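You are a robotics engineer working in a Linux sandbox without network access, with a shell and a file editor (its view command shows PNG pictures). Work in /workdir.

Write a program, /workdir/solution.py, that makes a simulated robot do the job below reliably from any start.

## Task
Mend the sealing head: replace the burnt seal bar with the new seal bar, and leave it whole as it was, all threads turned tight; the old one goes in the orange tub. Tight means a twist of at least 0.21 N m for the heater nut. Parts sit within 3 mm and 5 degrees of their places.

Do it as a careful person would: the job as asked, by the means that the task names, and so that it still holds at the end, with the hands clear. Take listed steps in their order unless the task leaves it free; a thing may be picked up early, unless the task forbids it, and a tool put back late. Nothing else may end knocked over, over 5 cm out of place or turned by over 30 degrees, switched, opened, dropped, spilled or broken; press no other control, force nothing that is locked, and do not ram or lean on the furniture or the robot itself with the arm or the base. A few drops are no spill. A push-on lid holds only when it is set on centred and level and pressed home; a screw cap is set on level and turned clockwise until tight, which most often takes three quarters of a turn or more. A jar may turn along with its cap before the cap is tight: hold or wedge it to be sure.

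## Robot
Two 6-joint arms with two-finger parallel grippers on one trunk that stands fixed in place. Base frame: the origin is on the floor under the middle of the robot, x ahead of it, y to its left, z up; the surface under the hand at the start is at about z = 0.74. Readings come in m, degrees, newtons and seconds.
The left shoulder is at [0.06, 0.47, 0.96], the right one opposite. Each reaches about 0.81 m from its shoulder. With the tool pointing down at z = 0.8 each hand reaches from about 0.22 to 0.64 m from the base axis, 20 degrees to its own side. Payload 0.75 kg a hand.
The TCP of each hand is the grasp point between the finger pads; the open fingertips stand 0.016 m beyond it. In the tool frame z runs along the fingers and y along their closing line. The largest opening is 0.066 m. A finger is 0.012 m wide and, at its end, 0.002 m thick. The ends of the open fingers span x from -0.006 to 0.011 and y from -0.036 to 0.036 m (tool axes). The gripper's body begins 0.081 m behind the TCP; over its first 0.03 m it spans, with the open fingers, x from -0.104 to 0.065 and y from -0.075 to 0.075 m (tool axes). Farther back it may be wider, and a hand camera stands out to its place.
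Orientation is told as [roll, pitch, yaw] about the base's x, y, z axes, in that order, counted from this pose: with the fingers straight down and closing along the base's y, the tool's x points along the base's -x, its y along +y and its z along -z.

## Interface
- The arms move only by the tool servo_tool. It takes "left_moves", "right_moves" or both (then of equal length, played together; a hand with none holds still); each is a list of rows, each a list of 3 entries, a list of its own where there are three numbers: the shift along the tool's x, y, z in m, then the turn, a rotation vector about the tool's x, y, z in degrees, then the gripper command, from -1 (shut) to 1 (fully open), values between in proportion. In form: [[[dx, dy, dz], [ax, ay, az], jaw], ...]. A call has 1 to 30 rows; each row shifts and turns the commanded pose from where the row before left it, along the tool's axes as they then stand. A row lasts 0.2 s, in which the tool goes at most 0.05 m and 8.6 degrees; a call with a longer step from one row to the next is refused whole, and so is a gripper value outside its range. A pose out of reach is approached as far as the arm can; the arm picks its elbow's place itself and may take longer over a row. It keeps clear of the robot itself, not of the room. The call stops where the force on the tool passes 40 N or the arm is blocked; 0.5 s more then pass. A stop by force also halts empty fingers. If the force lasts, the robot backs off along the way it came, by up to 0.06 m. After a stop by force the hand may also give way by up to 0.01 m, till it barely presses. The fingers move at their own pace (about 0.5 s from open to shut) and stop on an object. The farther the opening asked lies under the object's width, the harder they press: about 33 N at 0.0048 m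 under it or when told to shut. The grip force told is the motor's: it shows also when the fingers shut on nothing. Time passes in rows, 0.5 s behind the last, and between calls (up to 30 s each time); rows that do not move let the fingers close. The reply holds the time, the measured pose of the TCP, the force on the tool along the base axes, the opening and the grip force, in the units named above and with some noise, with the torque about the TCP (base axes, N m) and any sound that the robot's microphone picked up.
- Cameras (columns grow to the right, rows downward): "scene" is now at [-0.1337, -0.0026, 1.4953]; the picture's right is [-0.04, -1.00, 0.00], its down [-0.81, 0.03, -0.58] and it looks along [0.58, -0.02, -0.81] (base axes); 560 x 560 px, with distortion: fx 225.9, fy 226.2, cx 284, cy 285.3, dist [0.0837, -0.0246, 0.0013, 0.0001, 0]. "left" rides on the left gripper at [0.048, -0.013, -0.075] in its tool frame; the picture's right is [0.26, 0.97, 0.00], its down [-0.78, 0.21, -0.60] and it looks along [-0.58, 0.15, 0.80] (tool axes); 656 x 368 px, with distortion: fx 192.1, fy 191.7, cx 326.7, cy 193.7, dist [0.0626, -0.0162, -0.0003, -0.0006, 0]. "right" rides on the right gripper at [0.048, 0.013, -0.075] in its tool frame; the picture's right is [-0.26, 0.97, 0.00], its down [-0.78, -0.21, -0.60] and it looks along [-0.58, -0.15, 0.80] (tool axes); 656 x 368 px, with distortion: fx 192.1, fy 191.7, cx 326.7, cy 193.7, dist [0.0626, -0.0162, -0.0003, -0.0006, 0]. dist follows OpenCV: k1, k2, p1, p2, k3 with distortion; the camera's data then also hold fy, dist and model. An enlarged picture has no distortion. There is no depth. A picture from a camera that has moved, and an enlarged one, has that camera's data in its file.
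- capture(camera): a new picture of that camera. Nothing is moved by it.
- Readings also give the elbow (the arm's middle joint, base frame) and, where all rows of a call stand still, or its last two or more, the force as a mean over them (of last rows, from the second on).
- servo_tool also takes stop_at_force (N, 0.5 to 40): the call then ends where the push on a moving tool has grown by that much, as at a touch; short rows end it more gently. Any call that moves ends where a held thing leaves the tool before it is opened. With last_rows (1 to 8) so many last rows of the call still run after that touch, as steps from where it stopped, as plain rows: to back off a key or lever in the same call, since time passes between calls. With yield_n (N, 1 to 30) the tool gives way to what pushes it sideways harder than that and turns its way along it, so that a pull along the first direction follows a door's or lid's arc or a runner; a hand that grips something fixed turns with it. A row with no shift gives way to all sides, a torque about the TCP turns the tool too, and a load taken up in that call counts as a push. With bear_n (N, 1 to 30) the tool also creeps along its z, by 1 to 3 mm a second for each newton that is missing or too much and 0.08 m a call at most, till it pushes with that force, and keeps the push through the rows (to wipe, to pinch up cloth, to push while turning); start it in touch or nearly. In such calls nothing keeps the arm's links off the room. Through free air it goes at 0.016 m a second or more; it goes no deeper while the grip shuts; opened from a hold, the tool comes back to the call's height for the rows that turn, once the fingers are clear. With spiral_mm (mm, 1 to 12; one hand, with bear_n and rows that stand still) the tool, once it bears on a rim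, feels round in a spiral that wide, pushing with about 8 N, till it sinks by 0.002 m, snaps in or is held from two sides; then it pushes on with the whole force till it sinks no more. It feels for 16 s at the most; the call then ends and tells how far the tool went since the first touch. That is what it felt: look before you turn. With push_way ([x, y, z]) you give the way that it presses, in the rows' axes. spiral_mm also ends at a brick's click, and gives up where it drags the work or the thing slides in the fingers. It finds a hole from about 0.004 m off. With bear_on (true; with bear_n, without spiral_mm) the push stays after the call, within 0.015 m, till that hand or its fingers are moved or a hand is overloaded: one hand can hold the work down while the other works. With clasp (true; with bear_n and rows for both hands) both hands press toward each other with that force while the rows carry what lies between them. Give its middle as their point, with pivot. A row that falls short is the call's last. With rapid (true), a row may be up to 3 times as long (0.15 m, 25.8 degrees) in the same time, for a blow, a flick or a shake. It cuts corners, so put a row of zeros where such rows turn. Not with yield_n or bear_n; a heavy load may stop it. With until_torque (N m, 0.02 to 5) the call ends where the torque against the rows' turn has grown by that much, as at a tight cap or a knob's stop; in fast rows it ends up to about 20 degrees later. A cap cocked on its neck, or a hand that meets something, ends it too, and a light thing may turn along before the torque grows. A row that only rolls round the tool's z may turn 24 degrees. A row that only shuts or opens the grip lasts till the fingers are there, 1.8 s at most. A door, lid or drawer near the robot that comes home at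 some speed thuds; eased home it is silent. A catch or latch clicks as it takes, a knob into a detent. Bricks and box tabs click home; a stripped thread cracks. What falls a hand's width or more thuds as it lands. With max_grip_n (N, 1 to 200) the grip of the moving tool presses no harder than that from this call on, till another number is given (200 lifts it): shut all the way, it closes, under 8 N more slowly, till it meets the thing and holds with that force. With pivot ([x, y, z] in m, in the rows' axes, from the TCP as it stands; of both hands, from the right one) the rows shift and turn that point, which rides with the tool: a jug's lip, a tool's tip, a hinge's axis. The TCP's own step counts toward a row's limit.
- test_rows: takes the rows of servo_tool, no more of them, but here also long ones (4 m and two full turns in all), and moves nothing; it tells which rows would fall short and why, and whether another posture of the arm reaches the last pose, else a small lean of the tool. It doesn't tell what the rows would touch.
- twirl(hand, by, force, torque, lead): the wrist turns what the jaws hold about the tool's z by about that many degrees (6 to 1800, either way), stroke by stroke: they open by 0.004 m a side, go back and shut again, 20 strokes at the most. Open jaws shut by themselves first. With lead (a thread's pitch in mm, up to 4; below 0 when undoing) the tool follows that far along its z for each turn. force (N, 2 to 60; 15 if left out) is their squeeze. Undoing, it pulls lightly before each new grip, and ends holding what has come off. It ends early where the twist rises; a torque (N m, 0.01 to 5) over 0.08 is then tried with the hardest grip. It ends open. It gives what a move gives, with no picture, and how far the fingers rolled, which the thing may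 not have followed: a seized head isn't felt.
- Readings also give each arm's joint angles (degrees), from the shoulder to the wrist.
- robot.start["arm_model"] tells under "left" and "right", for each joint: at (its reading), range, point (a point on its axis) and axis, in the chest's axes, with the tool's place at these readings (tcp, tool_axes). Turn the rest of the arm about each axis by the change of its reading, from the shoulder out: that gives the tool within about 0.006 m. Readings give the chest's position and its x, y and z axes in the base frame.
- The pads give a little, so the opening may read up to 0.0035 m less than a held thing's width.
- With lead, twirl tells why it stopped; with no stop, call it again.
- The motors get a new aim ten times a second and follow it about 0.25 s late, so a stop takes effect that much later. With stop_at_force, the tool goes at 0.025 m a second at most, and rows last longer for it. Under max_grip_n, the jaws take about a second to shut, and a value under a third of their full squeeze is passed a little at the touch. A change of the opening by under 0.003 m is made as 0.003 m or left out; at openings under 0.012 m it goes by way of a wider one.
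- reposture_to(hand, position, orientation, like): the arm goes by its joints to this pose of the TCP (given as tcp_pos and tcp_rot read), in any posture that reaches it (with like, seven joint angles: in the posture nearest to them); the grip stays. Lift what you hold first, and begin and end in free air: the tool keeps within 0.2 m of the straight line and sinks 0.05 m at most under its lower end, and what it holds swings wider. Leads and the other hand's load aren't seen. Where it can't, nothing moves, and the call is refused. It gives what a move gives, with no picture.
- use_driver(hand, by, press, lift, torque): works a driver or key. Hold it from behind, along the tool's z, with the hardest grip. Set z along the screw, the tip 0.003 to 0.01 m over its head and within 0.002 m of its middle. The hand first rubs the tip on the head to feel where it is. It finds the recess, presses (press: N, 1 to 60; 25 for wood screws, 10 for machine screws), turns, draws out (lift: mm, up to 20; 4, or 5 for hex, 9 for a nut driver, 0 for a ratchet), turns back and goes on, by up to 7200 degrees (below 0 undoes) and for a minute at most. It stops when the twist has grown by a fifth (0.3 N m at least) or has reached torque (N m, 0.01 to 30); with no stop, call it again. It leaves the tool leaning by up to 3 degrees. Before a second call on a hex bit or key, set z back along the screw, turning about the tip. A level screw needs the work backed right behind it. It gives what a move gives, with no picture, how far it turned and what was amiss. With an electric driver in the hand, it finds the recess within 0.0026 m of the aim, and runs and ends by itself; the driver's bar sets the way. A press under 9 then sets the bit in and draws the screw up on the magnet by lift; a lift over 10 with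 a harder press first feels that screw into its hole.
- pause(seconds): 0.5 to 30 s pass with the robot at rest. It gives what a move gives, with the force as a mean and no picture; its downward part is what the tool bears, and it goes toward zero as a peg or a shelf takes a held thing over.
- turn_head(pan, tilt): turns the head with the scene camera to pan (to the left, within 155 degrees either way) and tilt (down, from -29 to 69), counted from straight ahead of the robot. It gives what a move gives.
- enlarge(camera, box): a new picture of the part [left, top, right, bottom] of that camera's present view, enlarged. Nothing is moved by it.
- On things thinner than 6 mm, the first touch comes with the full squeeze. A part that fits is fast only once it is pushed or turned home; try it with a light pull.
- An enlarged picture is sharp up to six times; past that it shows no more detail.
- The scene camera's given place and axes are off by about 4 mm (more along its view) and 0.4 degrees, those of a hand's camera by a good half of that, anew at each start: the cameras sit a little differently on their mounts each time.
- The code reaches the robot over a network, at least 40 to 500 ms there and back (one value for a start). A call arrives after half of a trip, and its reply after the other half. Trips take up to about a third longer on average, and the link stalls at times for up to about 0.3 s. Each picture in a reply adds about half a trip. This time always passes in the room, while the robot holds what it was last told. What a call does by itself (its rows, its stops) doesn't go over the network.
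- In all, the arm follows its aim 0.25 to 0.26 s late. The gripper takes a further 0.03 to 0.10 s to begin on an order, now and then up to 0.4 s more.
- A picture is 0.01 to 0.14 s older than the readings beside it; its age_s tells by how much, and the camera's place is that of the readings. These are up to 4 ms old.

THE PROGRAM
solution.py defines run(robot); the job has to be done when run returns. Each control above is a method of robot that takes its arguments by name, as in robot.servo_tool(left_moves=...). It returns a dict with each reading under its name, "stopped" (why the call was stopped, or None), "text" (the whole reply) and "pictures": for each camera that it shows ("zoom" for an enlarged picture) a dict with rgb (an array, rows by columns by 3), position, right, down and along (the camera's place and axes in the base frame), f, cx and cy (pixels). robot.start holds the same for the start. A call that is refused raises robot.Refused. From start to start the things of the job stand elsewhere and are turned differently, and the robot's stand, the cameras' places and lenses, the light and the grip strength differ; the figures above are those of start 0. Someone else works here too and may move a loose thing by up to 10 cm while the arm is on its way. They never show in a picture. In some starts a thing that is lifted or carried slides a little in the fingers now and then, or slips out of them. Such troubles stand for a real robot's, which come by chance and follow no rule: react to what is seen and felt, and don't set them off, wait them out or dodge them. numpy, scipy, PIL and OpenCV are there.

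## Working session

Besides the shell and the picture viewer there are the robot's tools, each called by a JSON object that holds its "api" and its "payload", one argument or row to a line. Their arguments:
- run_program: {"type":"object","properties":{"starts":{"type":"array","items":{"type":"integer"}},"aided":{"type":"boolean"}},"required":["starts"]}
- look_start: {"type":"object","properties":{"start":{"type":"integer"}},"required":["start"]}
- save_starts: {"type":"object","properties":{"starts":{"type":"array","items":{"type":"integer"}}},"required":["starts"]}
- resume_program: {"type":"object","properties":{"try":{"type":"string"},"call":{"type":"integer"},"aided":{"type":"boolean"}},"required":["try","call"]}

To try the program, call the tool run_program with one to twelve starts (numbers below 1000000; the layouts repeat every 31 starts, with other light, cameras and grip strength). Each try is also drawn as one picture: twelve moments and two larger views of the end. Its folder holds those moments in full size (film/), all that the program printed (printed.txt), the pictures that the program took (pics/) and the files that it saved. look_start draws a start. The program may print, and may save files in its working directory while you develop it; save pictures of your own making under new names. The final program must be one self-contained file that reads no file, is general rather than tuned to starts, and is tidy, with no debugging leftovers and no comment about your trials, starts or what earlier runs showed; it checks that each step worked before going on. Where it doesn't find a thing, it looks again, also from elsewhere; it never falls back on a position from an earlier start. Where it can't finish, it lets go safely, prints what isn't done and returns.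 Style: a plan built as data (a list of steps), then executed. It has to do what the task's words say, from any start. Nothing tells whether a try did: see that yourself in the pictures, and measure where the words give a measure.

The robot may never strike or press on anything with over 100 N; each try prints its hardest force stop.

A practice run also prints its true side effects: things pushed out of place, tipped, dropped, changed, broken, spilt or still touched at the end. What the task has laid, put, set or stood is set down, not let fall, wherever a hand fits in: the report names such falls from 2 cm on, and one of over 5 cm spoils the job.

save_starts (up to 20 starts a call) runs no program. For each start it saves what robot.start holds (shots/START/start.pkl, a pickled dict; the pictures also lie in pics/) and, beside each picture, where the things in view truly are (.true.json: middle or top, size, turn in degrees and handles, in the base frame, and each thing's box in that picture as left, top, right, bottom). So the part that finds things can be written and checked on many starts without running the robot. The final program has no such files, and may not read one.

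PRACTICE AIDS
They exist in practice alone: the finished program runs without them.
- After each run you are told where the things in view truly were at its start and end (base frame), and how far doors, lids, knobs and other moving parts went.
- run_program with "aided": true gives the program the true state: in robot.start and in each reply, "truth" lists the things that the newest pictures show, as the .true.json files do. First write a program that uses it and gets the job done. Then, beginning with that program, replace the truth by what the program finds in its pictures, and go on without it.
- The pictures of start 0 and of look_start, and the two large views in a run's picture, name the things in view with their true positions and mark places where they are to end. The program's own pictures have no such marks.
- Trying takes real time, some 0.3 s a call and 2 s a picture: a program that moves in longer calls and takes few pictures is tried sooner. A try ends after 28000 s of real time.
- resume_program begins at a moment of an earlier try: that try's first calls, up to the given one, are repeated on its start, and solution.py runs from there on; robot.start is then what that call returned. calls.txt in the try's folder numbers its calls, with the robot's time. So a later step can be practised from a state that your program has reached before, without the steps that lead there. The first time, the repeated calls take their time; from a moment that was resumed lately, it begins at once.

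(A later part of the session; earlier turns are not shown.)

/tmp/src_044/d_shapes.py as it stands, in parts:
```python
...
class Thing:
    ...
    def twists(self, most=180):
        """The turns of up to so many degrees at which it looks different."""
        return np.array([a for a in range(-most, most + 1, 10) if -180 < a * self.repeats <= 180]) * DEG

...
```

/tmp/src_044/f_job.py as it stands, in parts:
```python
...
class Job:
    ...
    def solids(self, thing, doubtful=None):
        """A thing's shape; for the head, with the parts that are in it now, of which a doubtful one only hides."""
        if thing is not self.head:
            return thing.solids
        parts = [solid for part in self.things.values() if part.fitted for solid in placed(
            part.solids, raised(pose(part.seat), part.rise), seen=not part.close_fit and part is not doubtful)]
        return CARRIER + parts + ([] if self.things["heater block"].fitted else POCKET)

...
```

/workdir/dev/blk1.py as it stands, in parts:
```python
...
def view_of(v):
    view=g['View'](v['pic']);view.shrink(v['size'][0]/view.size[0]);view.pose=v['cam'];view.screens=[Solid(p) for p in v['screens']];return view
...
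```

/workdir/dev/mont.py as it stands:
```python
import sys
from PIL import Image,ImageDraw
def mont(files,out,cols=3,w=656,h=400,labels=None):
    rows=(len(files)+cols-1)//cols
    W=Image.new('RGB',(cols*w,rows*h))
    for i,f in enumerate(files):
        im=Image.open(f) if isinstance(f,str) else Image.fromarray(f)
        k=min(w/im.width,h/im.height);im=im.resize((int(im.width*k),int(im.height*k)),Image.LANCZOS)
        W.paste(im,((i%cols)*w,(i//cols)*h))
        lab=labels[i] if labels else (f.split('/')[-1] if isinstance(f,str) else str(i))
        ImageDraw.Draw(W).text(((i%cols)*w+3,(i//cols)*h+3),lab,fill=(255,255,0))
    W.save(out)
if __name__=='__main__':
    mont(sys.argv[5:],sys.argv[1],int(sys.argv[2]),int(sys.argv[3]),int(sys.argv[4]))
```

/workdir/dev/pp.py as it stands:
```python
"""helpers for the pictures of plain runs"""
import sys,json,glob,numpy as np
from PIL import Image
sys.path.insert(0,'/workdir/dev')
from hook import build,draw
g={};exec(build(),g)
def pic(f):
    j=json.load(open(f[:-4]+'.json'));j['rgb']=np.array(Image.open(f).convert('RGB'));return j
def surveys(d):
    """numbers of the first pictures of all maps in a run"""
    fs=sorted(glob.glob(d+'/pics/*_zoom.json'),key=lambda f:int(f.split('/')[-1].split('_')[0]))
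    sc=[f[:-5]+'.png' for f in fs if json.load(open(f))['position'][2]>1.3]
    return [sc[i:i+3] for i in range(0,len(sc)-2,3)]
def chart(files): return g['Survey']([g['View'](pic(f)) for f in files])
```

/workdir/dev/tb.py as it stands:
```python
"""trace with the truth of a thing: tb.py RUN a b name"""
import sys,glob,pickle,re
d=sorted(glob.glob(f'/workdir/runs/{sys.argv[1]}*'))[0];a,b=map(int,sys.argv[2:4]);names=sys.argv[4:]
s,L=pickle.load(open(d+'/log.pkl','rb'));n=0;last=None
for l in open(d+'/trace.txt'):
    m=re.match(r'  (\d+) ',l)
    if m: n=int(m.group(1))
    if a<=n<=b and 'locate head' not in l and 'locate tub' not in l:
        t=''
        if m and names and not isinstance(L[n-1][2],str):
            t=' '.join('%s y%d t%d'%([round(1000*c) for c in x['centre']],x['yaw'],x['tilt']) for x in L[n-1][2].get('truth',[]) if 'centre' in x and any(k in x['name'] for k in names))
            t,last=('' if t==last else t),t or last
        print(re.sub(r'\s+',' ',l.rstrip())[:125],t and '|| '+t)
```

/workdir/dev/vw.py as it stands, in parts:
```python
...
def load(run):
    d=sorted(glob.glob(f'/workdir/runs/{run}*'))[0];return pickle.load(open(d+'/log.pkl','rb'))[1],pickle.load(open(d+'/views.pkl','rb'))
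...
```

```bash
cd /workdir/dev && cat > blk3.py <<'E'
from blk1 import *
A=pickle.load(open('blk.pkl','rb'));TH=g['make_things']()
for name in('new bar','burnt bar','left nut'):
  t=TH[name]
  for kind in('solids','details')[:1 if 'nut' in name else 2]:
    m=getattr(t,kind);R=[]
    for v in A:
        if not(v['tag']=='see '+name or 'nut' in name and 'nut' in v['tag']) or abs(v['solids'][0][0][:,2].min())>.007 or v['sc']<.45: continue
        if np.abs(v['solids'][0][0]-t.solids[0].points).max()>.004 if len(v['solids'][0][0])==len(t.solids[0].points) else True: continue
        view=view_of(v);sl=[0.02,0.02,0.01,6*DEG,6*DEG,15*DEG]
        T,s=g['search'](view,v['T'],m,sl,.17,t.twists(10))
        F,far=g['search'](view,v['T']@g['level'](0,.05,0,.5),m,sl,.17,t.twists(10))
        d=g['inv'](v['R'])@T;R.append([s,far*(g['norm'](F[:3,3]-T[:3,3])>.012),*(d[:3,3]*1000),g['tilt_of'](T)/DEG])
    R=np.array(R);print(name,kind,len(R),'score',np.percentile(R[:,0],[0,5,25,50]),'false',np.percentile(R[:,1],[50,90,100]),'d',np.median(R[:,2:5],0),np.abs(R[:,2:5]).max(0),'tilt',np.percentile(R[:,5],[50,90,100]),flush=True)
E
time python3 blk3.py; grep -h -B1 "is not where it was" ../runs/04[24]*/trace.txt | grep see | cut -c1-100; python3 tb.py 044_start118 484 512 nut | grep -vE ' mv | st |anchor' | cut -c1-200
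```

```text
new bar solids 69 score [0.46 0.61 0.68 0.76] false [0.05 0.11 0.22] d [-0.  0.  0.] [3.18 0.89 2.32] tilt [1.37 3.25 5.32]
new bar details 69 score [0.49 0.66 0.74 0.78] false [0.1  0.18 0.27] d [ 0.09 -0.04 -0.64] [2.82 1.43 3.47] tilt [1.   2.34 4.29]
burnt bar solids 26 score [0.55 0.63 0.68 0.71] false [0.07 0.14 0.17] d [-0. -0.  0.] [0.37 0.99 1.51] tilt [1.4  2.31 3.53]
burnt bar details 26 score [0.6  0.6  0.71 0.74] false [0.08 0.15 0.17] d [-0.06 -0.04 -0.69] [2.34 0.98 4.12] tilt [1.42 2.06 2.39]
left nut solids 126 score [0.5  0.71 0.78 0.82] false [0.09 0.25 0.51] d [-0.  0.  0.] [0.22 0.18 0.68] tilt [0.48 0.8  1.23]
  319 see new bar 0.16 [  0.7 -20.7   1.7] [  1.   -0.3 -11.5]
  323 see new bar 0.00 [0. 0. 0.] [0. 0. 0.]
  331 see head 0.36 [ -3.9 -12.1   1.5] [ 0.5  0.4 -0.8]
  274 see new bar 0.00 [0. 0. 0.] [0. 0. 0.]
  303 see new bar 0.00 [0. 0. 0.] [0. 0. 0.]
  255 see heater block 0.44 [ 5.1 -0.6  4.3] [-0.5  0.9  0.1]
  357 see heater block 0.41 [ 1.  -0.5  0.2] [-1.1  0.4 -0.3]
  371 see heater block 0.42 [-0.8 -3.   2.3] [-1.3  0.4 -0.2]
  482 see right nut 0.15 [ -1.1 -13.5   1.1] [-0.4  0.3 -0.1]
  351 see heater block 0.39 [-0.1  1.2 -0.1] [0.2 0.4 0.1]
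  365 see heater block 0.42 [-0.4  0.9 -0.7] [ 0.3 -1.   0.5]
  381 see heater block 0.44 [ 0.4  0.2 -0.6] [-0.3  0.4 -0. ]
  395 see heater block 0.43 [-0.3  1.5  0. ] [ 1.2 -0.5  1. ]
  409 see heater block 0.42 [ 0.1  0.6 -0.7] [-1.8 -0.2 -0.2]
  423 see heater block 0.45 [ 0.1 -0.9 -0.8] [-1.8 -0.4 -0.4]
  495 see right nut 0.05 [-0.5  0.3  0.3] [-0.1 -0.1 -0. ]
  290 see new bar 0.21 [1.  3.6 0.8] [1.1 0.6 1.6]
 486 see head 0.79 [ 7.5 8.4 -0.6] [ 0.2 -0.6 -0.1] 
 487 seat heater block rise 0.0 0.73 [ 0.2 0.6 -0.8] [0.4 0. 0.5] 
set the right nut on its stud 
 [step 12 call 487 t 931.4] 
 491 locate right nut [(1.01, [347, -200]), (0.96, [460, 256]), (0.4, [355, 183])] [ 345. -203. 739.] 
 493 see right nut 0.74 [-0.4 -1.2 -1.4] [-0.5 0.2 -1. ] 
 495 see right nut 0.05 [-0.5 0.3 0.3] [-0.1 -0.1 -0. ] 
 trouble: the right nut is not where it was 
 507 examine right nut [ 369. -152. 749.] support 257 at [ 366. -155. 747.] roll 1 yaw -5 28s || true [([452, 247, 757], -18. 
 507 locate right nut [(1.11, [369, -152]), (0.41, [447, -572])] [ 366. -155. 738.] 
 509 see right nut 0.89 [ 0.5 -0.9 -0.1] [-0.2 0.2 -0.8] 
 511 see right nut 0.90 [ 0. 0.4 -0.3] [-0.6 0.1 0.9] 
real	0m56.590s
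user	0m54.198s
sys	0m3.520s
```

```bash
cd /workdir; wc -l src/*.py; cat src/a_geom.py src/b_arm.py
```

```text
  101 src/a_geom.py
  270 src/b_arm.py
  214 src/c_sight.py
  197 src/d_shapes.py
  104 src/e_survey.py
  254 src/f_job.py
  368 src/g_moves.py
  265 src/h_plan.py
 1773 total
"""Mend the sealing head: swap the burnt seal bar for the new one and put the head together again.

The head is drawn to a place that both arms reach, taken apart, rebuilt and pushed back. Things are
found by colour from above, then measured by fitting their outlines in enlarged hand-camera
pictures; the same fits correct the arms' readings. The job is the list PLAN at the end.
Units are metres and radians unless a name or a comment says otherwise.
"""
from contextlib import suppress
from dataclasses import dataclass, field
from itertools import product

import cv2
import numpy as np
from scipy.ndimage import maximum_filter1d, zoom
from scipy.optimize import least_squares
from scipy.spatial import ConvexHull
from scipy.spatial.transform import Rotation

TABLE = 0.74
DEG = np.pi / 180
DOWN = np.diag([-1.0, 1.0, -1.0])


class Trouble(Exception):
    """A step did not work; it may be tried again, though this has used up so many of its tries."""

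    def __init__(self, words, tries=0):
        super().__init__(words)
        self.tries = tries


class Setback(Exception):
    """The head has been put together wrongly, and has to come apart again."""


# ---------------------------------------------------------------- poses

def turn(vector):
    return Rotation.from_rotvec(vector).as_matrix()


def rotvec(R):
    return Rotation.from_matrix(R[:3, :3]).as_rotvec()


def pose(p=(0, 0, 0), R=np.eye(3)):
    T = np.eye(4)
    T[:3, :3], T[:3, 3] = R, p
    return T


def level(x, y, z, yaw=0.0):
    return pose((x, y, z), turn([0, 0, yaw]))


def inv(T):
    return pose(-T[:3, :3].T @ T[:3, 3], T[:3, :3].T)


def apply(T, points):
    return np.asarray(points, float) @ T[:3, :3].T + T[:3, 3]


def raised(T, dz):
    return pose((0, 0, dz)) @ T


def backed(T, distance):
    """A tool's pose drawn back along its fingers."""
    return T @ pose((0, 0, -distance))


def at_height(T, z):
    return raised(T, z - T[2, 3])


def yaw_of(T):
    return np.arctan2(T[1, 0], T[0, 0])


def roll_of(T):
    return np.arctan2(T[2, 1], T[2, 2])


def tilt_of(T):
    return np.arccos(np.clip(T[2, 2], -1, 1))


def wrap(angle):
    return (angle + np.pi) % (2 * np.pi) - np.pi


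def gap(A, B):
    """The shift and the turn, in base axes, that take B to A."""
    return np.r_[A[:3, 3] - B[:3, 3], rotvec(A[:3, :3] @ B[:3, :3].T)]


def norm(v):
    return np.linalg.norm(v, axis=-1)


# ---------------------------------------------------------------- arms

STILL = ((0, 0, 0), (0, 0, 0))
FINEST = 0.0004          # the size of a pixel on a thing; finer pictures only add knurls and grain


class Chain:
    """Kinematics of one arm, from the model that the robot gives."""
    JOINTS = [0, 1, 3, 4, 5, 6]

    def __init__(self, model, chest):
        axes = np.array(model["axis"])[self.JOINTS]
        mirror = -np.sign(axes[0, 2])
        self.signs = np.array([mirror, 1, 1, mirror, 1, mirror])
        self.axes = axes * (self.signs / norm(axes))[:, None]
        self.zero = self.angles(model["at"])
        self.points = np.array(model["point"])[self.JOINTS] + chest
        self.tool = pose(np.array(model["tcp"]) + chest, turn(rotvec(np.array(model["tool_axes"]).T)))
        self.shoulder = self.points[1]

    def angles(self, readings):
        """Joint angles, counted the same way round on both arms."""
        return np.array(readings)[self.JOINTS] * self.signs * DEG

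    def forward(self, q):
        """The tool's pose and the Jacobian."""
        T, lines = np.eye(4), []
        for point, axis, R in zip(self.points, self.axes, turn(self.axes * (q - self.zero)[:, None])):
            lines.append((apply(T, point), T[:3, :3] @ axis))
            T = T @ pose(point - R @ point, R)
        T = T @ self.tool
        points, axes = np.array(lines).transpose(1, 0, 2)
        return T, np.c_[np.cross(axes, T[:3, 3] - points), axes].T

    def fk(self, q):
        return self.forward(q)[0]

    def ik(self, T, q):
        q = np.array(q, float)
        for _ in range(40):
            F, J = self.forward(q)
            error = gap(T, F)
            if np.abs(error).max() < 1e-6:
                break
            step = np.linalg.solve(J.T @ J + 1e-6 * np.eye(6), J.T @ error)
            q += step * min(1, 0.5 / np.abs(step).max())
        return q

    def posture(self, T):
        """Elbow-up joint angles for a pose that points roughly down."""
        dx, dy = T[:2, 3] - self.shoulder[:2]
        bearing = -np.arctan2(dy, dx)
        q = np.array([bearing, 0.3, 1.3, 0, 1.4, 0])
        q[5] = wrap(yaw_of(T) - yaw_of(self.fk(q)))
        q = self.ik(T, q)
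        q[5] = wrap(q[5])
        return q

    def span(self, T):
        """How far the wrist is from the shoulder at this pose."""
        return norm(T[:3, 3] - 0.2 * T[:3, 2] - self.shoulder)

    def within_reach(self, T):
        """The pose itself, or leaning outward just so far that the arm need not be stretched straight."""
        axis = np.cross(T[:3, 3] - self.shoulder, [0, 0, 1])
        for lean in np.arange(0, 20, 0.5) * DEG:
            leaning = pose(T[:3, 3], turn(lean * axis / norm(axis)) @ T[:3, :3])
            if self.span(leaning) < 0.596:
                return leaning
        raise Trouble("the place is out of reach")

    def course(self, q0, T, pace):
        """Joint angles, row by row, that take the tool from q0 along a straight line to T."""
        start, T = self.fk(q0), self.within_reach(T)
        q1 = self.posture(T)
        if abs(wrap(q1[5] - q0[5])) < 0.1:
            q1[5] = q0[5] + wrap(q1[5] - q0[5])
        n = int(max(norm(gap(T, start)[:3]) / pace, norm(gap(T, start)[3:]) / (8 * DEG),
                    abs(q1[5] - q0[5] - q1[0] + q0[0]) / (8 * DEG))) + 2
        return np.array([self.ik(pose(p, self.fk(q)[:3, :3]), q)
                         for p, q in zip(np.linspace(start[:3, 3], T[:3, 3], n), np.linspace(q0, q1, n))])


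class Arm:
    """One arm. Its poses are true ones: the readings corrected by joint offsets found by sight.

    Friction leaves each joint behind its command by a lag that depends on the way it last moved.
    The lags are learnt from every move and added to the next commands.
    """
    LAG_PER_REACH = np.array([[0, -1.8, 0, 0, 0, 0], [0, -4.5, 0, 0, 0, 0]]) * DEG
    STIFFNESS = np.array([200, 200, 200, 100, 100, 100])       # N m per radian

    def __init__(self, job, side):
        self.job, self.side = job, side
        start = job.reading
        self.chain = Chain(start["arm_model"][side], np.array(start["chest position"]))
        self.command, self.anchored = self.read(), False
        self.opening = 0.066
        self.offsets = np.zeros(6)
        self.lags = np.array([[0.15, -0.2, 0, 0.2, 0.3, 0.2], [-0.15, -2.8, -0.9, -0.2, -0.25, -0.25]]) * DEG
        self.lens = View(start["pictures"][side])
        self.mount = inv(self.read()) @ self.lens.pose
        self.mount_shift = np.eye(4)
        self.sighted = False
        self.load, self.held, self.gauge = None, None, 0.0

    def get(self, name):
        return np.array(self.job.reading[f"{self.side}_{name}"])

    def read(self):
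        return pose(self.get("tcp_pos"), Rotation.from_euler("xyz", self.get("tcp_rot") * DEG).as_matrix() @ DOWN)

    def joints(self):
        return self.chain.ik(self.read(), self.chain.angles(self.get("joint angles")))

    def pose(self):
        return self.chain.fk(self.joints() + self.offsets)

    def width(self):
        return float(self.get("grip_width"))

    def carried(self):
        """The pose of the part in the hand."""
        return self.pose() @ self.held

    def distance(self, T):
        return norm(T[:2, 3] - self.chain.shoulder[:2])

    def lag_table(self, q):
        return self.lags + self.LAG_PER_REACH * (self.distance(self.chain.fk(q)) - 0.55)

    def lag(self):
        q = self.joints()
        return self.chain.ik(self.command, q) - q

    def neutral(self):
        """The command in the middle of the friction band, at which the arm neither pushes nor creeps."""
        q = self.joints()
        return self.chain.fk(q + self.lag_table(q).mean(0))

    def anchor(self):
        """At the start and after a stop the command is only roughly known; naming a pose makes it exact."""
        T = self.neutral()
        angles = Rotation.from_matrix(T[:3, :3] @ DOWN).as_euler("xyz", degrees=True)
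        with suppress(self.job.robot.Refused):
            reply = self.job.call("reposture_to", hand=self.side, position=T[:3, 3].tolist(),
                                  orientation=angles.tolist(), like=self.get("joint angles").tolist())
            self.command, self.anchored = T, not reply["stopped"]

    def deflection(self, q, force):
        """How far the commands have to lead the joints for the tool to push with this force."""
        return self.chain.forward(q)[1][:3].T @ force / self.STIFFNESS

    def play(self, rows, **options):
        """Play rows of (shift, turn); tell whether they ran to their end."""
        jaw = float(np.clip(self.opening / 0.033 - 1, -1, 1))
        for i in range(0, len(rows), 30):
            moves = [[list(map(float, shift)), [float(a / DEG) for a in by], jaw] for shift, by in rows[i:i + 30]]
            if self.job.call("servo_tool", **{self.side + "_moves": moves}, **options)["stopped"]:
                self.command, self.anchored = self.read(), False
                return False
        for shift, by in rows:
            self.command = self.command @ pose(shift, turn(by))
        return True

    def follow(self, poses, **options):
        """Command these poses, in the frame of the readings, one after the other."""
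        rows, A = [], self.command
        for B in poses:
            step = inv(A) @ B
            shift, by = step[:3, 3], rotvec(step)
            n = int(max(norm(shift) / 0.048, norm(by) / (8.4 * DEG))) + 1
            rows += [(turn(by * i / n).T @ shift / n, by / n) for i in range(n)]
            A = B
        return self.play(rows, **options)

    def move(self, *targets, pace=0.03, free=True, force=(0, 0, 0)):
        """Go to true poses along straight lines, `pace` metres a row; only a free move must get there."""
        if not self.anchored and self.pose()[2, 3] > TABLE + 0.11:
            self.anchor()
        chain, q, way, poses = self.chain, self.joints(), np.zeros(6), []
        lag = self.lag_table(q).mean(0) if np.any(force) else self.lag()
        for T in targets:
            q0, course = q, chain.course(q + self.offsets, T, pace) - self.offsets
            for k, step in enumerate(np.diff(course, axis=0)):
                moving = np.abs(step) > 0.1 * DEG / (len(course) - 1)
                way = np.where(moving, np.sign(step), way)
                before, lag = lag, np.where(moving, np.where(step > 0, *self.lag_table(q + step)), lag)
                if k == 0 and np.abs(lag - before).max() > 0.5 * DEG:
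                    poses.append(chain.fk(q + before + 0.85 * (lag - before) + self.deflection(q, force)))
                q = q + step
                poses.append(chain.fk(q + lag + self.deflection(q, force)))
        done = self.follow(poses)
        if free:
            if not done or norm(gap(self.pose(), T)[:3]) > 0.03:
                raise Trouble(f"the {self.side} arm was stopped on its way")
            self.learn(q0, way)

    def learn(self, q0, way):
        q, lag = self.joints(), self.lag()
        table = self.lag_table(q)
        for j in np.flatnonzero((q - q0) * way * self.anchored > 0.2 * DEG):
            k = int(way[j] < 0)
            surprise = np.clip(lag[j] - table[k, j], -1.5 * DEG, 1.5 * DEG)
            self.lags[[k, 1 - k], j] += np.array([0.45, 0.25]) * surprise

    def settle(self, T, across=0.0006, along=0.002, tries=6):
        """Creep up to a true pose; the stiffly running waist and shoulder rest where they can."""
        chain = self.chain
        weights = 1 / np.array([3e-4, 3e-4, 6e-4, 0.5 * DEG, 0.5 * DEG, 0.3 * DEG])
        for _ in range(tries):
            q = self.joints()
            F, J = chain.forward(q + self.offsets)
            error = gap(T, F)
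            if norm(error[:2]) < across and abs(error[2]) < along and abs(error[5]) < 0.4 * DEG \
                    and norm(error[3:5]) < DEG:
                return True
            if abs(error[2]) < along / 2:
                error[2] = 0
            free = np.abs(np.linalg.solve(J, error)) > np.array([0.12, 0.45, 0, 0, 0, 0]) * DEG
            step = np.zeros(6)
            step[free] = np.linalg.lstsq(weights[:, None] * J[:, free], weights * error, rcond=None)[0]
            way = np.sign(step) * (np.abs(step) > 0.06 * DEG)
            lag, (forth, back) = self.lag(), 0.8 * self.lag_table(q)
            lag = np.where(way > 0, np.maximum(lag, forth), np.where(way < 0, np.minimum(lag, back), lag))
            if not self.follow([chain.fk(q + step * np.abs(way) + lag)]):
                break
            self.learn(q, way)
        return False

    def relax(self):
        self.follow([self.neutral()])

    def wiggle(self, down=5, aside=12):
        """Press down while a sideways push goes round twice and fades; both in newtons."""
        q, share = self.joints(), np.linspace(0, 1, 17)
        lag = self.lag_table(q).mean(0)
        lag[1] = self.lag_table(q)[0, 1]
        pushes = aside * np.minimum(1, 2 - 2 * share) * np.exp(4j * np.pi * share)
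        forces = [(push.real, push.imag, -down) for push in pushes] + [(0, 0, 0)]
        self.follow([self.chain.fk(q + lag + self.deflection(q, force)) for force in forces])

    def feel_in(self):
        """Bear lightly on a rim and feel round in a spiral till the held part sinks."""
        self.play([STILL] * 2, bear_n=4, spiral_mm=5)
        self.command, self.anchored = self.read(), False

    def grip(self, opening):
        self.opening = opening
        self.play([STILL])

    def roll(self, to, opening, sink=0.0, pace=24 * DEG, **options):
        """Set the fingers, then turn the wrist alone; its angle grows anticlockwise as seen from above."""
        angle = to - self.joints()[5] - self.lag()[5]
        n = int(abs(angle) / pace + 0.01) + 1
        rows = [STILL] * (opening != self.opening) + [((0, 0, sink / n), (0, 0, -angle / n))] * n
        self.opening = opening
        return self.play(rows, **options)

    def view(self, points, margin):
        """An enlarged picture of where these points should be, placed by the true pose; the fingers hide some."""
        tool = self.pose()
        self.lens.pose = tool @ self.mount_shift @ self.mount
        view = self.job.enlarge(self.side, self.lens, points, margin)
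        view.pose = tool @ self.mount_shift @ inv(self.read()) @ view.pose
        view.shrink(min(1, apply(inv(view.pose), points)[:, 2].mean() / view.f[0] / FINEST))
        view.screens = placed(map(Solid, fingers(self.width())), inv(view.pose) @ tool)
        return view
```

```bash
cd /workdir; cat src/c_sight.py src/d_shapes.py
```

```text
# ---------------------------------------------------------------- outlines in pictures

SMALL_TWISTS = np.array([0, -4, 4]) * DEG


class View:
    """A picture with its camera."""

    def __init__(self, picture):
        self.rgb = np.asarray(picture["rgb"])
        self.size = np.array(self.rgb.shape[1::-1])
        axes = np.array([picture["right"], picture["down"], picture["along"]]).T
        self.pose = pose(picture["position"], turn(rotvec(axes)))
        self.f = np.array([picture["f"], picture.get("fy") or picture["f"]])
        self.centre = np.array([picture["cx"], picture["cy"]])
        self.dist = picture.get("dist")
        self.channels = {}
        self.screens = []         # solids, in the camera's frame, that stand in the way

    def shrink(self, factor):
        size = np.round(self.size * factor).astype(int)
        self.rgb = cv2.resize(self.rgb, tuple(map(int, size)), interpolation=cv2.INTER_AREA)
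        self.f, self.centre = self.f * size / self.size, (self.centre + 0.5) * size / self.size - 0.5
        self.size = size

    def pixels(self, points):
        """Where points given in the camera's frame show."""
        n = points[..., :2] / np.maximum(points[..., 2:], 1e-3)
        if self.dist is not None:
            r = np.minimum((n * n).sum(-1, keepdims=True), 4.5)
            n = n * (1 + r * (self.dist[0] + r * self.dist[1]))
        return n * self.f + self.centre

    def channel(self, name):
        """A measure of colour that drops where a thing of that colour ends; "any" has three that change."""
        if name not in self.channels:
            r, g, b = cv2.split(cv2.GaussianBlur(self.rgb.astype(np.float32) / 255, (0, 0), 0.8))
            total = r + g + b + 0.2
            self.channels[name] = np.dstack({
                "red": lambda: [3 * (r - g) / total],
                "not red": lambda: [3 * (g - r) / total],
                "yellow": lambda: [4 * (np.minimum(r, g) - b) / total],
                "warm": lambda: [2 * (r - b) / total],
                "not green": lambda: [6 * ((r + b) / 2 - g) / total],
                "dark": lambda: [-0.7 * np.log(total)],
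                "any": lambda: [0.7 * np.log(total), 2 * (r - g) / total, 2 * (b - g) / total],
            }[name]())
        return self.channels[name]


def sample(image, uv):
    uv = uv.astype(np.float32)
    return np.atleast_3d(cv2.remap(image, uv[..., 0], uv[..., 1], cv2.INTER_LINEAR, borderMode=cv2.BORDER_REPLICATE))


def size_of(change):
    return change[..., 0] if change.shape[-1] == 1 else norm(change)


class Solid:
    """A convex piece of a thing. Its outline is sought in a colour channel, if it names one."""

    def __init__(self, points, channel=None, weight=1.0, opaque=True, keep=None, loose=False):
        self.points, self.channel, self.weight = np.asarray(points, float), channel, weight
        self.keep, self.loose = keep, loose
        self.planes = np.unique(ConvexHull(self.points).equations.round(7), axis=0) if opaque else None

    def hides(self, eye, points):
        normals, distances = self.planes[:, :3], self.planes[:, 3] - 0.0007
        slope = (points - eye) @ normals.T
        with np.errstate(divide="ignore", invalid="ignore"):
            t = -(normals @ eye + distances) / slope
        enter, leave = np.where(slope < 0, t, -np.inf).max(1), np.where(slope > 0, t, np.inf).min(1)
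        return (enter < leave) & (enter < 1 - 0.003 / norm(points - eye)) & (leave > 0)


def placed(solids, T, seen=False):
    """The solids at another pose; unless `seen`, they only hide things."""
    return [Solid(apply(T, s.points), s.channel if seen else None, s.weight, s.planes is not None, loose=s.loose)
            for s in solids if seen or s.planes is not None]


def corners_of(solids):
    return np.vstack([solid.points for solid in solids])


def outline(view, M, solids, spacing):
    """For each solid: the visible points of its outline, their pixels, outward normals and worths.

    Points on long sides are worth less, so that corners and screws get their say.
    """
    eye, found = inv(M)[:3, 3], []
    for solid in solids:
        X = apply(M, solid.points)
        if solid.channel is None or X[:, 2].min() < 0.005:
            continue
        flat = X[:, :2] / X[:, 2:] * view.f
        a = cv2.convexHull(flat.astype(np.float32), returnPoints=False).ravel()
        b = np.roll(a, -1)
        lengths = norm(flat[b] - flat[a])
        run = np.r_[0, np.cumsum(lengths)]
        count = int(np.clip(run[-1] / spacing, 8, 400))
        along = (np.arange(count) + 0.5) / count * run[-1]
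        k = np.searchsorted(run, along) - 1
        share = ((along - run[k]) / lengths[k])[:, None]
        points = solid.points[a[k]] * (1 - share) + solid.points[b[k]] * share
        normals = (flat[b[k]] - flat[a[k]])[:, ::-1] * [1, -1] / lengths[k, None]
        uv = view.pixels(apply(M, points))
        visible = ((uv > 4) & (uv < view.size - 5)).all(1)
        if solid.keep:
            visible &= solid.keep(points)
        for other in solids:
            if other is not solid and other.planes is not None and visible.any():
                visible[visible] = ~other.hides(eye, points[visible])
        for screen in view.screens:
            visible &= ~screen.hides(np.zeros(3), apply(M, points))
        if visible.any():
            side = np.round(np.arctan2(*normals[visible].T) / (45 * DEG)).astype(int) % 8
            worth = solid.weight * np.minimum(1, np.sqrt(25 / spacing / np.bincount(side)[side]))
            found.append((solid, points[visible], uv[visible], normals[visible], worth))
    return found


def edges(image, uv, normals, reach):
    """The offset and the strength of the best drop along each normal."""
    step, half = (0.5, 3) if reach < 8 else (1.0, 2)
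    s = np.arange(-reach - 3, reach + 3.01, step)
    line, tangents = uv[:, None] + s[:, None] * normals[:, None], normals[:, None, ::-1] * [-1, 1]
    profile = sum(sample(image, line + side * tangents) for side in (-1.5, 0, 1.5)) / 3
    drop, s = size_of(profile[:, :-2 * half] - profile[:, 2 * half:]), s[half:-half]
    i = np.clip((drop * np.exp(-0.5 * (s / reach) ** 2)).argmax(1), 1, len(s) - 2)
    a, b, c = (drop[np.arange(len(drop)), i + k] for k in (-1, 0, 1))
    peak = np.clip(0.5 * (a - c) / np.minimum(a - 2 * b + c, -1e-6), -1, 1)
    return s[i] + peak * step, np.where((b >= a) & (b >= c), b, 0)


def fit(view, T, solids, slack, reaches=(12, 6, 3, 3), start=None):
    """The pose near T at which the solids' outlines lie on edges, and the share that does.

    `slack` is how far the pose may be off, along and about the thing's own axes. Three more numbers
    tell how far the loose solids may be shifted and turned on the others.
    """
    M, prior, x = inv(view.pose) @ T, np.diag(1 / np.square(slack)), np.zeros(len(slack))
    if start is not None:
        x[:3], x[3:6] = (inv(T) @ start)[:3, 3], rotvec(inv(T) @ start)

    def pixels(x, points, loose):
        if len(x) > 6:
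            points = np.where(loose, apply(level(x[6], x[7], 0, x[8]), points), points)
        return view.pixels(apply(M @ pose(x[:3], turn(x[3:6])), points))

    for reach in reaches:
        found = outline(view, M @ pose(x[:3], turn(x[3:6])), solids, 5.0)
        if not found:
            return T, 0.0
        points, normals, worth = (np.concatenate([f[k] for f in found]) for k in (1, 3, 4))
        loose = np.concatenate([np.full((len(p), 1), s.loose) for s, p, *_ in found])
        offset, strength = np.hstack([edges(view.channel(s.channel), pixels(x, p, s.loose), n, reach)
                                      for s, p, _, n, _ in found])
        trust = worth * np.clip((strength - 0.06) / 0.12, 0, 1)
        targets = pixels(x, points, loose) + offset[:, None] * normals

        def misses(x):
            return ((pixels(x, points, loose) - targets) * normals).sum(1)

        for k in range(4):
            miss = misses(x)
            J = np.array([misses(x + 1e-6 * e) - miss for e in np.eye(len(x))]).T / 1e-6
            scale = max(0.7, reach / (2 + 1.5 * k))
            w = trust / (1 + (miss / scale) ** 2) ** 2 / (3 * scale) ** 2
            x = x - np.linalg.solve(J.T @ (J * w[:, None]) + prior, J.T @ (w * miss) + prior @ x)
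    return T @ pose(x[:3], turn(x[3:6])), float(trust[np.abs(misses(x)) < 1.5].sum() / max(worth.sum(), 15))


def support(view, T, solids):
    """What speaks for the solids lying at T: the outline that shows, less some of what is missing."""
    total = 0.0
    for solid, _, uv, normals, worth in outline(view, inv(view.pose) @ T, solids, 3.0):
        offset, strength = edges(view.channel(solid.channel), uv, normals, 3)
        total += worth @ (np.clip((strength - 0.04) / 0.1, 0, 1) * (np.abs(offset) < 1.5) - 0.3)
    return total


def guesses(view, T, solids, spread, twists, count=4):
    """The best poses among those with the thing shifted across the view and turned on its foot."""
    reach = spread * view.f[0]
    step = max(1.5, reach / 22)
    shifts = np.stack(np.meshgrid(*[np.arange(-reach, reach + 0.01, step)] * 2), -1)
    slopes, peaks = {}, []
    for twist in twists:
        M = inv(view.pose) @ T @ level(0, 0, 0, twist)
        score = np.zeros(shifts.shape[:2], np.float32)
        for solid, points, uv, normals, worth in outline(view, M, solids, 8.0):
            if solid.channel not in slopes:
                soft = cv2.GaussianBlur(view.channel(solid.channel), (0, 0), step)
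                slopes[solid.channel] = [cv2.Sobel(soft, -1, 1 - k, k, scale=-step / 3.2) for k in (0, 1)]
            places = uv[:, None] + shifts.reshape(-1, 2) * M[2, 3] / apply(M, points)[:, None, 2:]
            drop = sum(sample(slopes[solid.channel][k], places) * normals[:, k, None, None] for k in (0, 1))
            score += (worth @ (np.clip(size_of(drop), -0.1, 0.3) - 0.1)).reshape(score.shape)
        tops = np.argwhere(score >= cv2.dilate(score, np.ones((5, 5))))
        peaks += [(score[i, j], shifts[i, j], M) for i, j in tops]
    peaks.sort(key=lambda peak: -peak[0])
    return [view.pose @ pose(np.r_[shift / view.f * M[2, 3], 0]) @ M for _, shift, M in peaks[:count]]


def best(results):
    return max(results, key=lambda result: result[1])


def search(view, T, solids, slack, spread, twists=(0,), count=4):
    """The best fit within `spread`, as an angle seen from the camera, of the pose T."""
    return best(fit(view, T, solids, slack, start=S) for S in [T] + guesses(view, T, solids, spread, twists, count))


# ---------------------------------------------------------------- shapes
# Each thing's frame lies in the middle of its underside, with x along it and z up.

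def box(half_x, ys, zs, chamfer=0.0):
    lo, hi = np.array([-half_x, ys[0], zs[0]]), np.array([half_x, ys[1], zs[1] + 1e-5])
    signs = np.array([[a, b, c] for a in (-1, 1) for b in (-1, 1) for c in (-1, 1)])
    return np.vstack([(lo + hi) / 2 + signs * ((hi - lo) / 2 - chamfer * (1 - axis))
                      for axis in np.eye(3)[:3 if chamfer else 1]])


def ring(x, y, radius, zs, n=16):
    a = np.arange(n) * 2 * np.pi / n
    return np.vstack([np.c_[x + radius * np.cos(a), y + radius * np.sin(a), np.full(n, z)] for z in zs])


def mark(points, channel, weight=1.0):
    return Solid(points, channel, weight, opaque=False)


def fingers(width):
    """The corners of both fingers in the tool's frame, from the tips back."""
    rows = [(0.016, -0.0021, 0.0077, 0.0, 0.002), (-0.02, -0.0155, 0.0143, 0.0036, 0.019),
            (-0.06, -0.03, 0.025, 0.0036, 0.035)]
    points = np.array([[x, y + width / 2, z] for z, *xy in rows for x in xy[:2] for y in xy[2:]])
    return np.array([points * [1, side, 1] for side in (-1, 1)])


BODY = np.array([[x, y, -0.081] for x in np.linspace(-0.104, 0.065, 8) for y in np.linspace(-0.075, 0.075, 6)])


def hand(width):
    """Points all over the fingers and the front of the gripper's body."""
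    return np.vstack([zoom(fingers(width).reshape(2, 3, 4, 3), (1, 4, 1, 1), order=1).reshape(-1, 3), BODY])


def fingertips(width):
    return [Solid(finger[:8], "dark", opaque=False, keep=lambda p: p[:, 2] > -0.016) for finger in fingers(width)]


def screws(xs, y, z, radius, channel, weight=1.0):
    return [mark(ring(x, y, radius, [z], 12), channel, weight) for x in xs]


def flats(half_x, half_y, zs, weight=1.0):
    return [mark(box(half_x, (-half_y, half_y), (z, z)), "any", weight) for z in zs]


def bar(channel):
    return [Solid(box(0.0293, (-0.0118, 0.0118), (0.0008, 0.0194), 0.0004), channel),
            *flats(0.029, 0.0115, [0.0196]), *screws((-0.018, 0.018), 0, 0.0199, 0.0024, "any")]


def ribbed_bar(channel, contrast):
    return [Solid(box(0.0296, (-0.0118, 0.0118), (0.003, 0.0197), 0.0006), channel),
            *[Solid(box(0.0285, ys, (0, 0.003)), "any", 0.5 * contrast) for ys in ((-0.0105, -0.008), (0.008, 0.0105))],
            *flats(0.0293, 0.0115, (0.0033, 0.0196), 0.6 * contrast),
            *screws((-0.018, 0.018), 0, 0.0199, 0.0024, "any", 3 * contrast)]


STUD_X, STUD_TOP = 0.0541, 0.076
CARRIER = [
    Solid(box(0.085, (-0.048, 0.048), (0, 0.0195))),
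    mark(box(0.086, (-0.0485, 0.0485), (0.0197, 0.0197)), "not green", 0.15),
    mark(box(0.04, (-0.0411, -0.0315), (0.0221, 0.0221)), "yellow"),
    Solid(box(0.021, (0.034, 0.046), (0.022, 0.031))),
    *screws((-0.014, 0, 0.014), 0.0398, 0.0311, 0.0023, "yellow"),
    *[Solid(ring(x, 0, 0.0038, [0.022, 0.0755], 8)) for x in (-STUD_X, STUD_X)],
    *[mark(ring(x, 0, 0.003, [STUD_TOP]), "any", 2.0) for x in (-STUD_X, STUD_X)],
]
POCKET = [Solid(box(half_x, ys, (0.022, 0.0288), 0.001) + [side * x, 0, 0], "red", 0.6)
          for side in (-1, 1) for x, half_x, ys in [(0.02315, 0.00785, (0.0131, 0.0172)),
                                                    (0.02315, 0.00785, (-0.0172, -0.0131)),
                                                    (0.03375, 0.00275, (-0.0172, 0.0172))]]
BLOCK = [
    Solid(box(0.07, (-0.0147, 0.0147), (-0.0007, 0.0184)), "red"),
    Solid(box(0.0305, (-0.0114, 0.0114), (0.018, 0.0265), 0.002), "not red", 0.5),
    *screws((-0.02, 0.02), 0, 0.0269, 0.0026, "yellow"),
    *screws((-STUD_X, STUD_X), 0, 0.0184, 0.0048, "not red"),
]
for piece in BLOCK:
    piece.loose = True
PLAY = [0.0008, 0.0008, 0.8 * DEG]       # of the block on its studs
WHOLE_BLOCK = [
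    Solid(box(0.07, (-0.0147, 0.0147), (0, 0.0184)), "red", 0.5), *flats(0.07, 0.0147, (0, 0.0184), 0.5),
    Solid(box(0.0305, (-0.0114, 0.0114), (0.018, 0.0265), 0.001), "any"), *BLOCK[2:4],
    *[hole for z in (0, 0.0184) for hole in screws((-STUD_X, STUD_X), 0, z, 0.0048, "any")],
]
NUT = [
    Solid(ring(0, 0, 0.0149, [0.006, 0.018], 24), "any", 0.4), Solid(ring(0, 0, 0.0087, [0, 0.006]), "any", 0.5),
    *[mark(ring(0, 0, radius, [z], 24), "any", weight)
      for radius, z, weight in ((0.0149, 0.018, 1), (0.0149, 0.006, 1), (0.0042, 0.018, 2), (0.0045, 0, 2))],
]
RIM = np.vstack([ring(x, y, 0.01, [0.035]) for x in (-0.065, 0.065) for y in (-0.045, 0.045)])
TUB = [mark(RIM, "warm"), mark(RIM, "any", 0.5),
       *[Solid(box(half_x, (y - half_y, y + half_y), (0.003, 0.034)) + [x, 0, 0]) for side in (-1, 1)
         for x, y, half_x, half_y in [(side * 0.073, 0, 0.001, 0.045), (0, side * 0.053, 0.065, 0.001)]]]


def gold(light, red, blue):
    return (blue < -0.08) & (red > -0.06) & (red < -0.7 * blue)


def orange(light, red, blue):
    return (red > 0.1) & (blue < -0.4 * red) & (red > -0.6 * blue) & (light > 0.1)


def scarlet(light, red, blue):
    return (red > 0.35) & (blue > -0.4 * red)


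def brown(light, red, blue):
    return (light < 0.1) & (red > 0.03) & (blue < 0)


def steel(light, red, blue):
    return (light > 0.2) & (np.hypot(red, blue) < 0.15)


def painted(light, red, blue):
    return scarlet(light, red, blue) | gold(light, red, blue) & (blue < -0.3)


@dataclass(eq=False)
class Thing:
    """Something on the table, and what is known of it."""
    name: str
    solids: list
    colour: object                # tells its colour in the map
    length: float                 # half its length
    patch: float                  # half the width of its coloured patch
    repeats: int                  # how often its shape repeats in a full turn
    rating: float = 0.5           # the least rating at which it counts as found
    alone: bool = True            # small, so that free ground shows around it
    width: float = 0.0            # between the fingers
    height: float = 0.02
    details: list = None          # its solids with all that tells which way up it lies
    faces: tuple = (0, 90, 180)   # the rolls, in degrees, at which it may lie on flat ground
    uprights: int = 1             # how many of the ways up in a full roll will do
    grip: float = 0.0             # height of the grasp point over its underside
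    seat: tuple = (0, 0, 0)       # its place in the head
    entry: float = 0.0            # the height over its seat at which it first meets the head
    thread: float = 0.0           # the last part of that height, which it is screwed down
    close_fit: bool = False       # it has next to no play in its seat
    rise: float = 0.0             # how far it now stands over its seat
    to_go: float = 0.0            # the angle by which it is yet to be run down
    fitted: bool = False          # in the head, as against lying at `pose`
    pose: np.ndarray = None       # as if it lay level
    lean: np.ndarray = field(default_factory=lambda: np.eye(4))     # from there to how it truly lies
    before: np.ndarray = None     # while it is carried or lost: the map's colours from before that

    def place(self, T):
        middle = np.array([0, 0, self.height / 2])
        self.pose = level(*apply(T, middle) - middle, yaw_of(T))
        self.lean = inv(self.pose) @ T

    def shape(self, T):
        """What is to be seen of it at T."""
        return placed(self.details if self.fallen() else self.solids, T, seen=True)

    def fallen(self):
        return tilt_of(self.lean) > 20 * DEG

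    def slant(self, T):
        """The roll that has to be undone to stand it up from T; upside down, it counts as above 0."""
        return (wrap(roll_of(T) * self.uprights - 45 * DEG) + 45 * DEG) / self.uprights

    def corners(self, T):
        return apply(T, corners_of(self.solids))

    def lowest(self, T):
        return self.corners(T)[:, 2].min()

    def twists(self, most=180):
        """The turns of up to so many degrees at which it looks different."""
        return np.array([a for a in range(-most, most + 1, 10) if -180 < a * self.repeats <= 180]) * DEG

    def lies_at(self, T):
        return (self.pose is not None and norm(T[:2, 3] - self.pose[:2, 3]) < 0.025
                and abs(wrap((yaw_of(T) - yaw_of(self.pose)) * self.repeats)) < 12 * DEG * self.repeats)


def make_things():
    nut = dict(solids=NUT, details=NUT, colour=steel, length=0.0145, patch=0.008, repeats=36, rating=0.9, width=0.0284,
               height=0.018, faces=(0, 45, 90, 180), grip=0.02, entry=0.016, thread=0.007, fitted=True)
    seal = dict(length=0.03, patch=0.008, repeats=2, width=0.0234, grip=0.024, seat=(0, 0, 0.022), entry=0.007,
                close_fit=True)
    return {thing.name: thing for thing in (
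        Thing("head", CARRIER, painted, 0.085, 0.012, 1, alone=False),
        Thing("tub", TUB, orange, 0.075, 0.03, 2, alone=False),
        Thing("heater block", BLOCK, scarlet, 0.07, 0.008, 2, width=0.0294, height=0.026, details=WHOLE_BLOCK,
              grip=0.021, seat=(0, 0, 0.042), entry=0.034, fitted=True),
        Thing("burnt bar", bar("dark"), brown, details=ribbed_bar("dark", 0.5), uprights=4, fitted=True, **seal),
        Thing("new bar", bar("yellow"), gold, details=ribbed_bar("yellow", 1), **seal),
        Thing("left nut", seat=(-STUD_X, 0, 0.06), **nut),
        Thing("right nut", seat=(STUD_X, 0, 0.06), **nut))}
```

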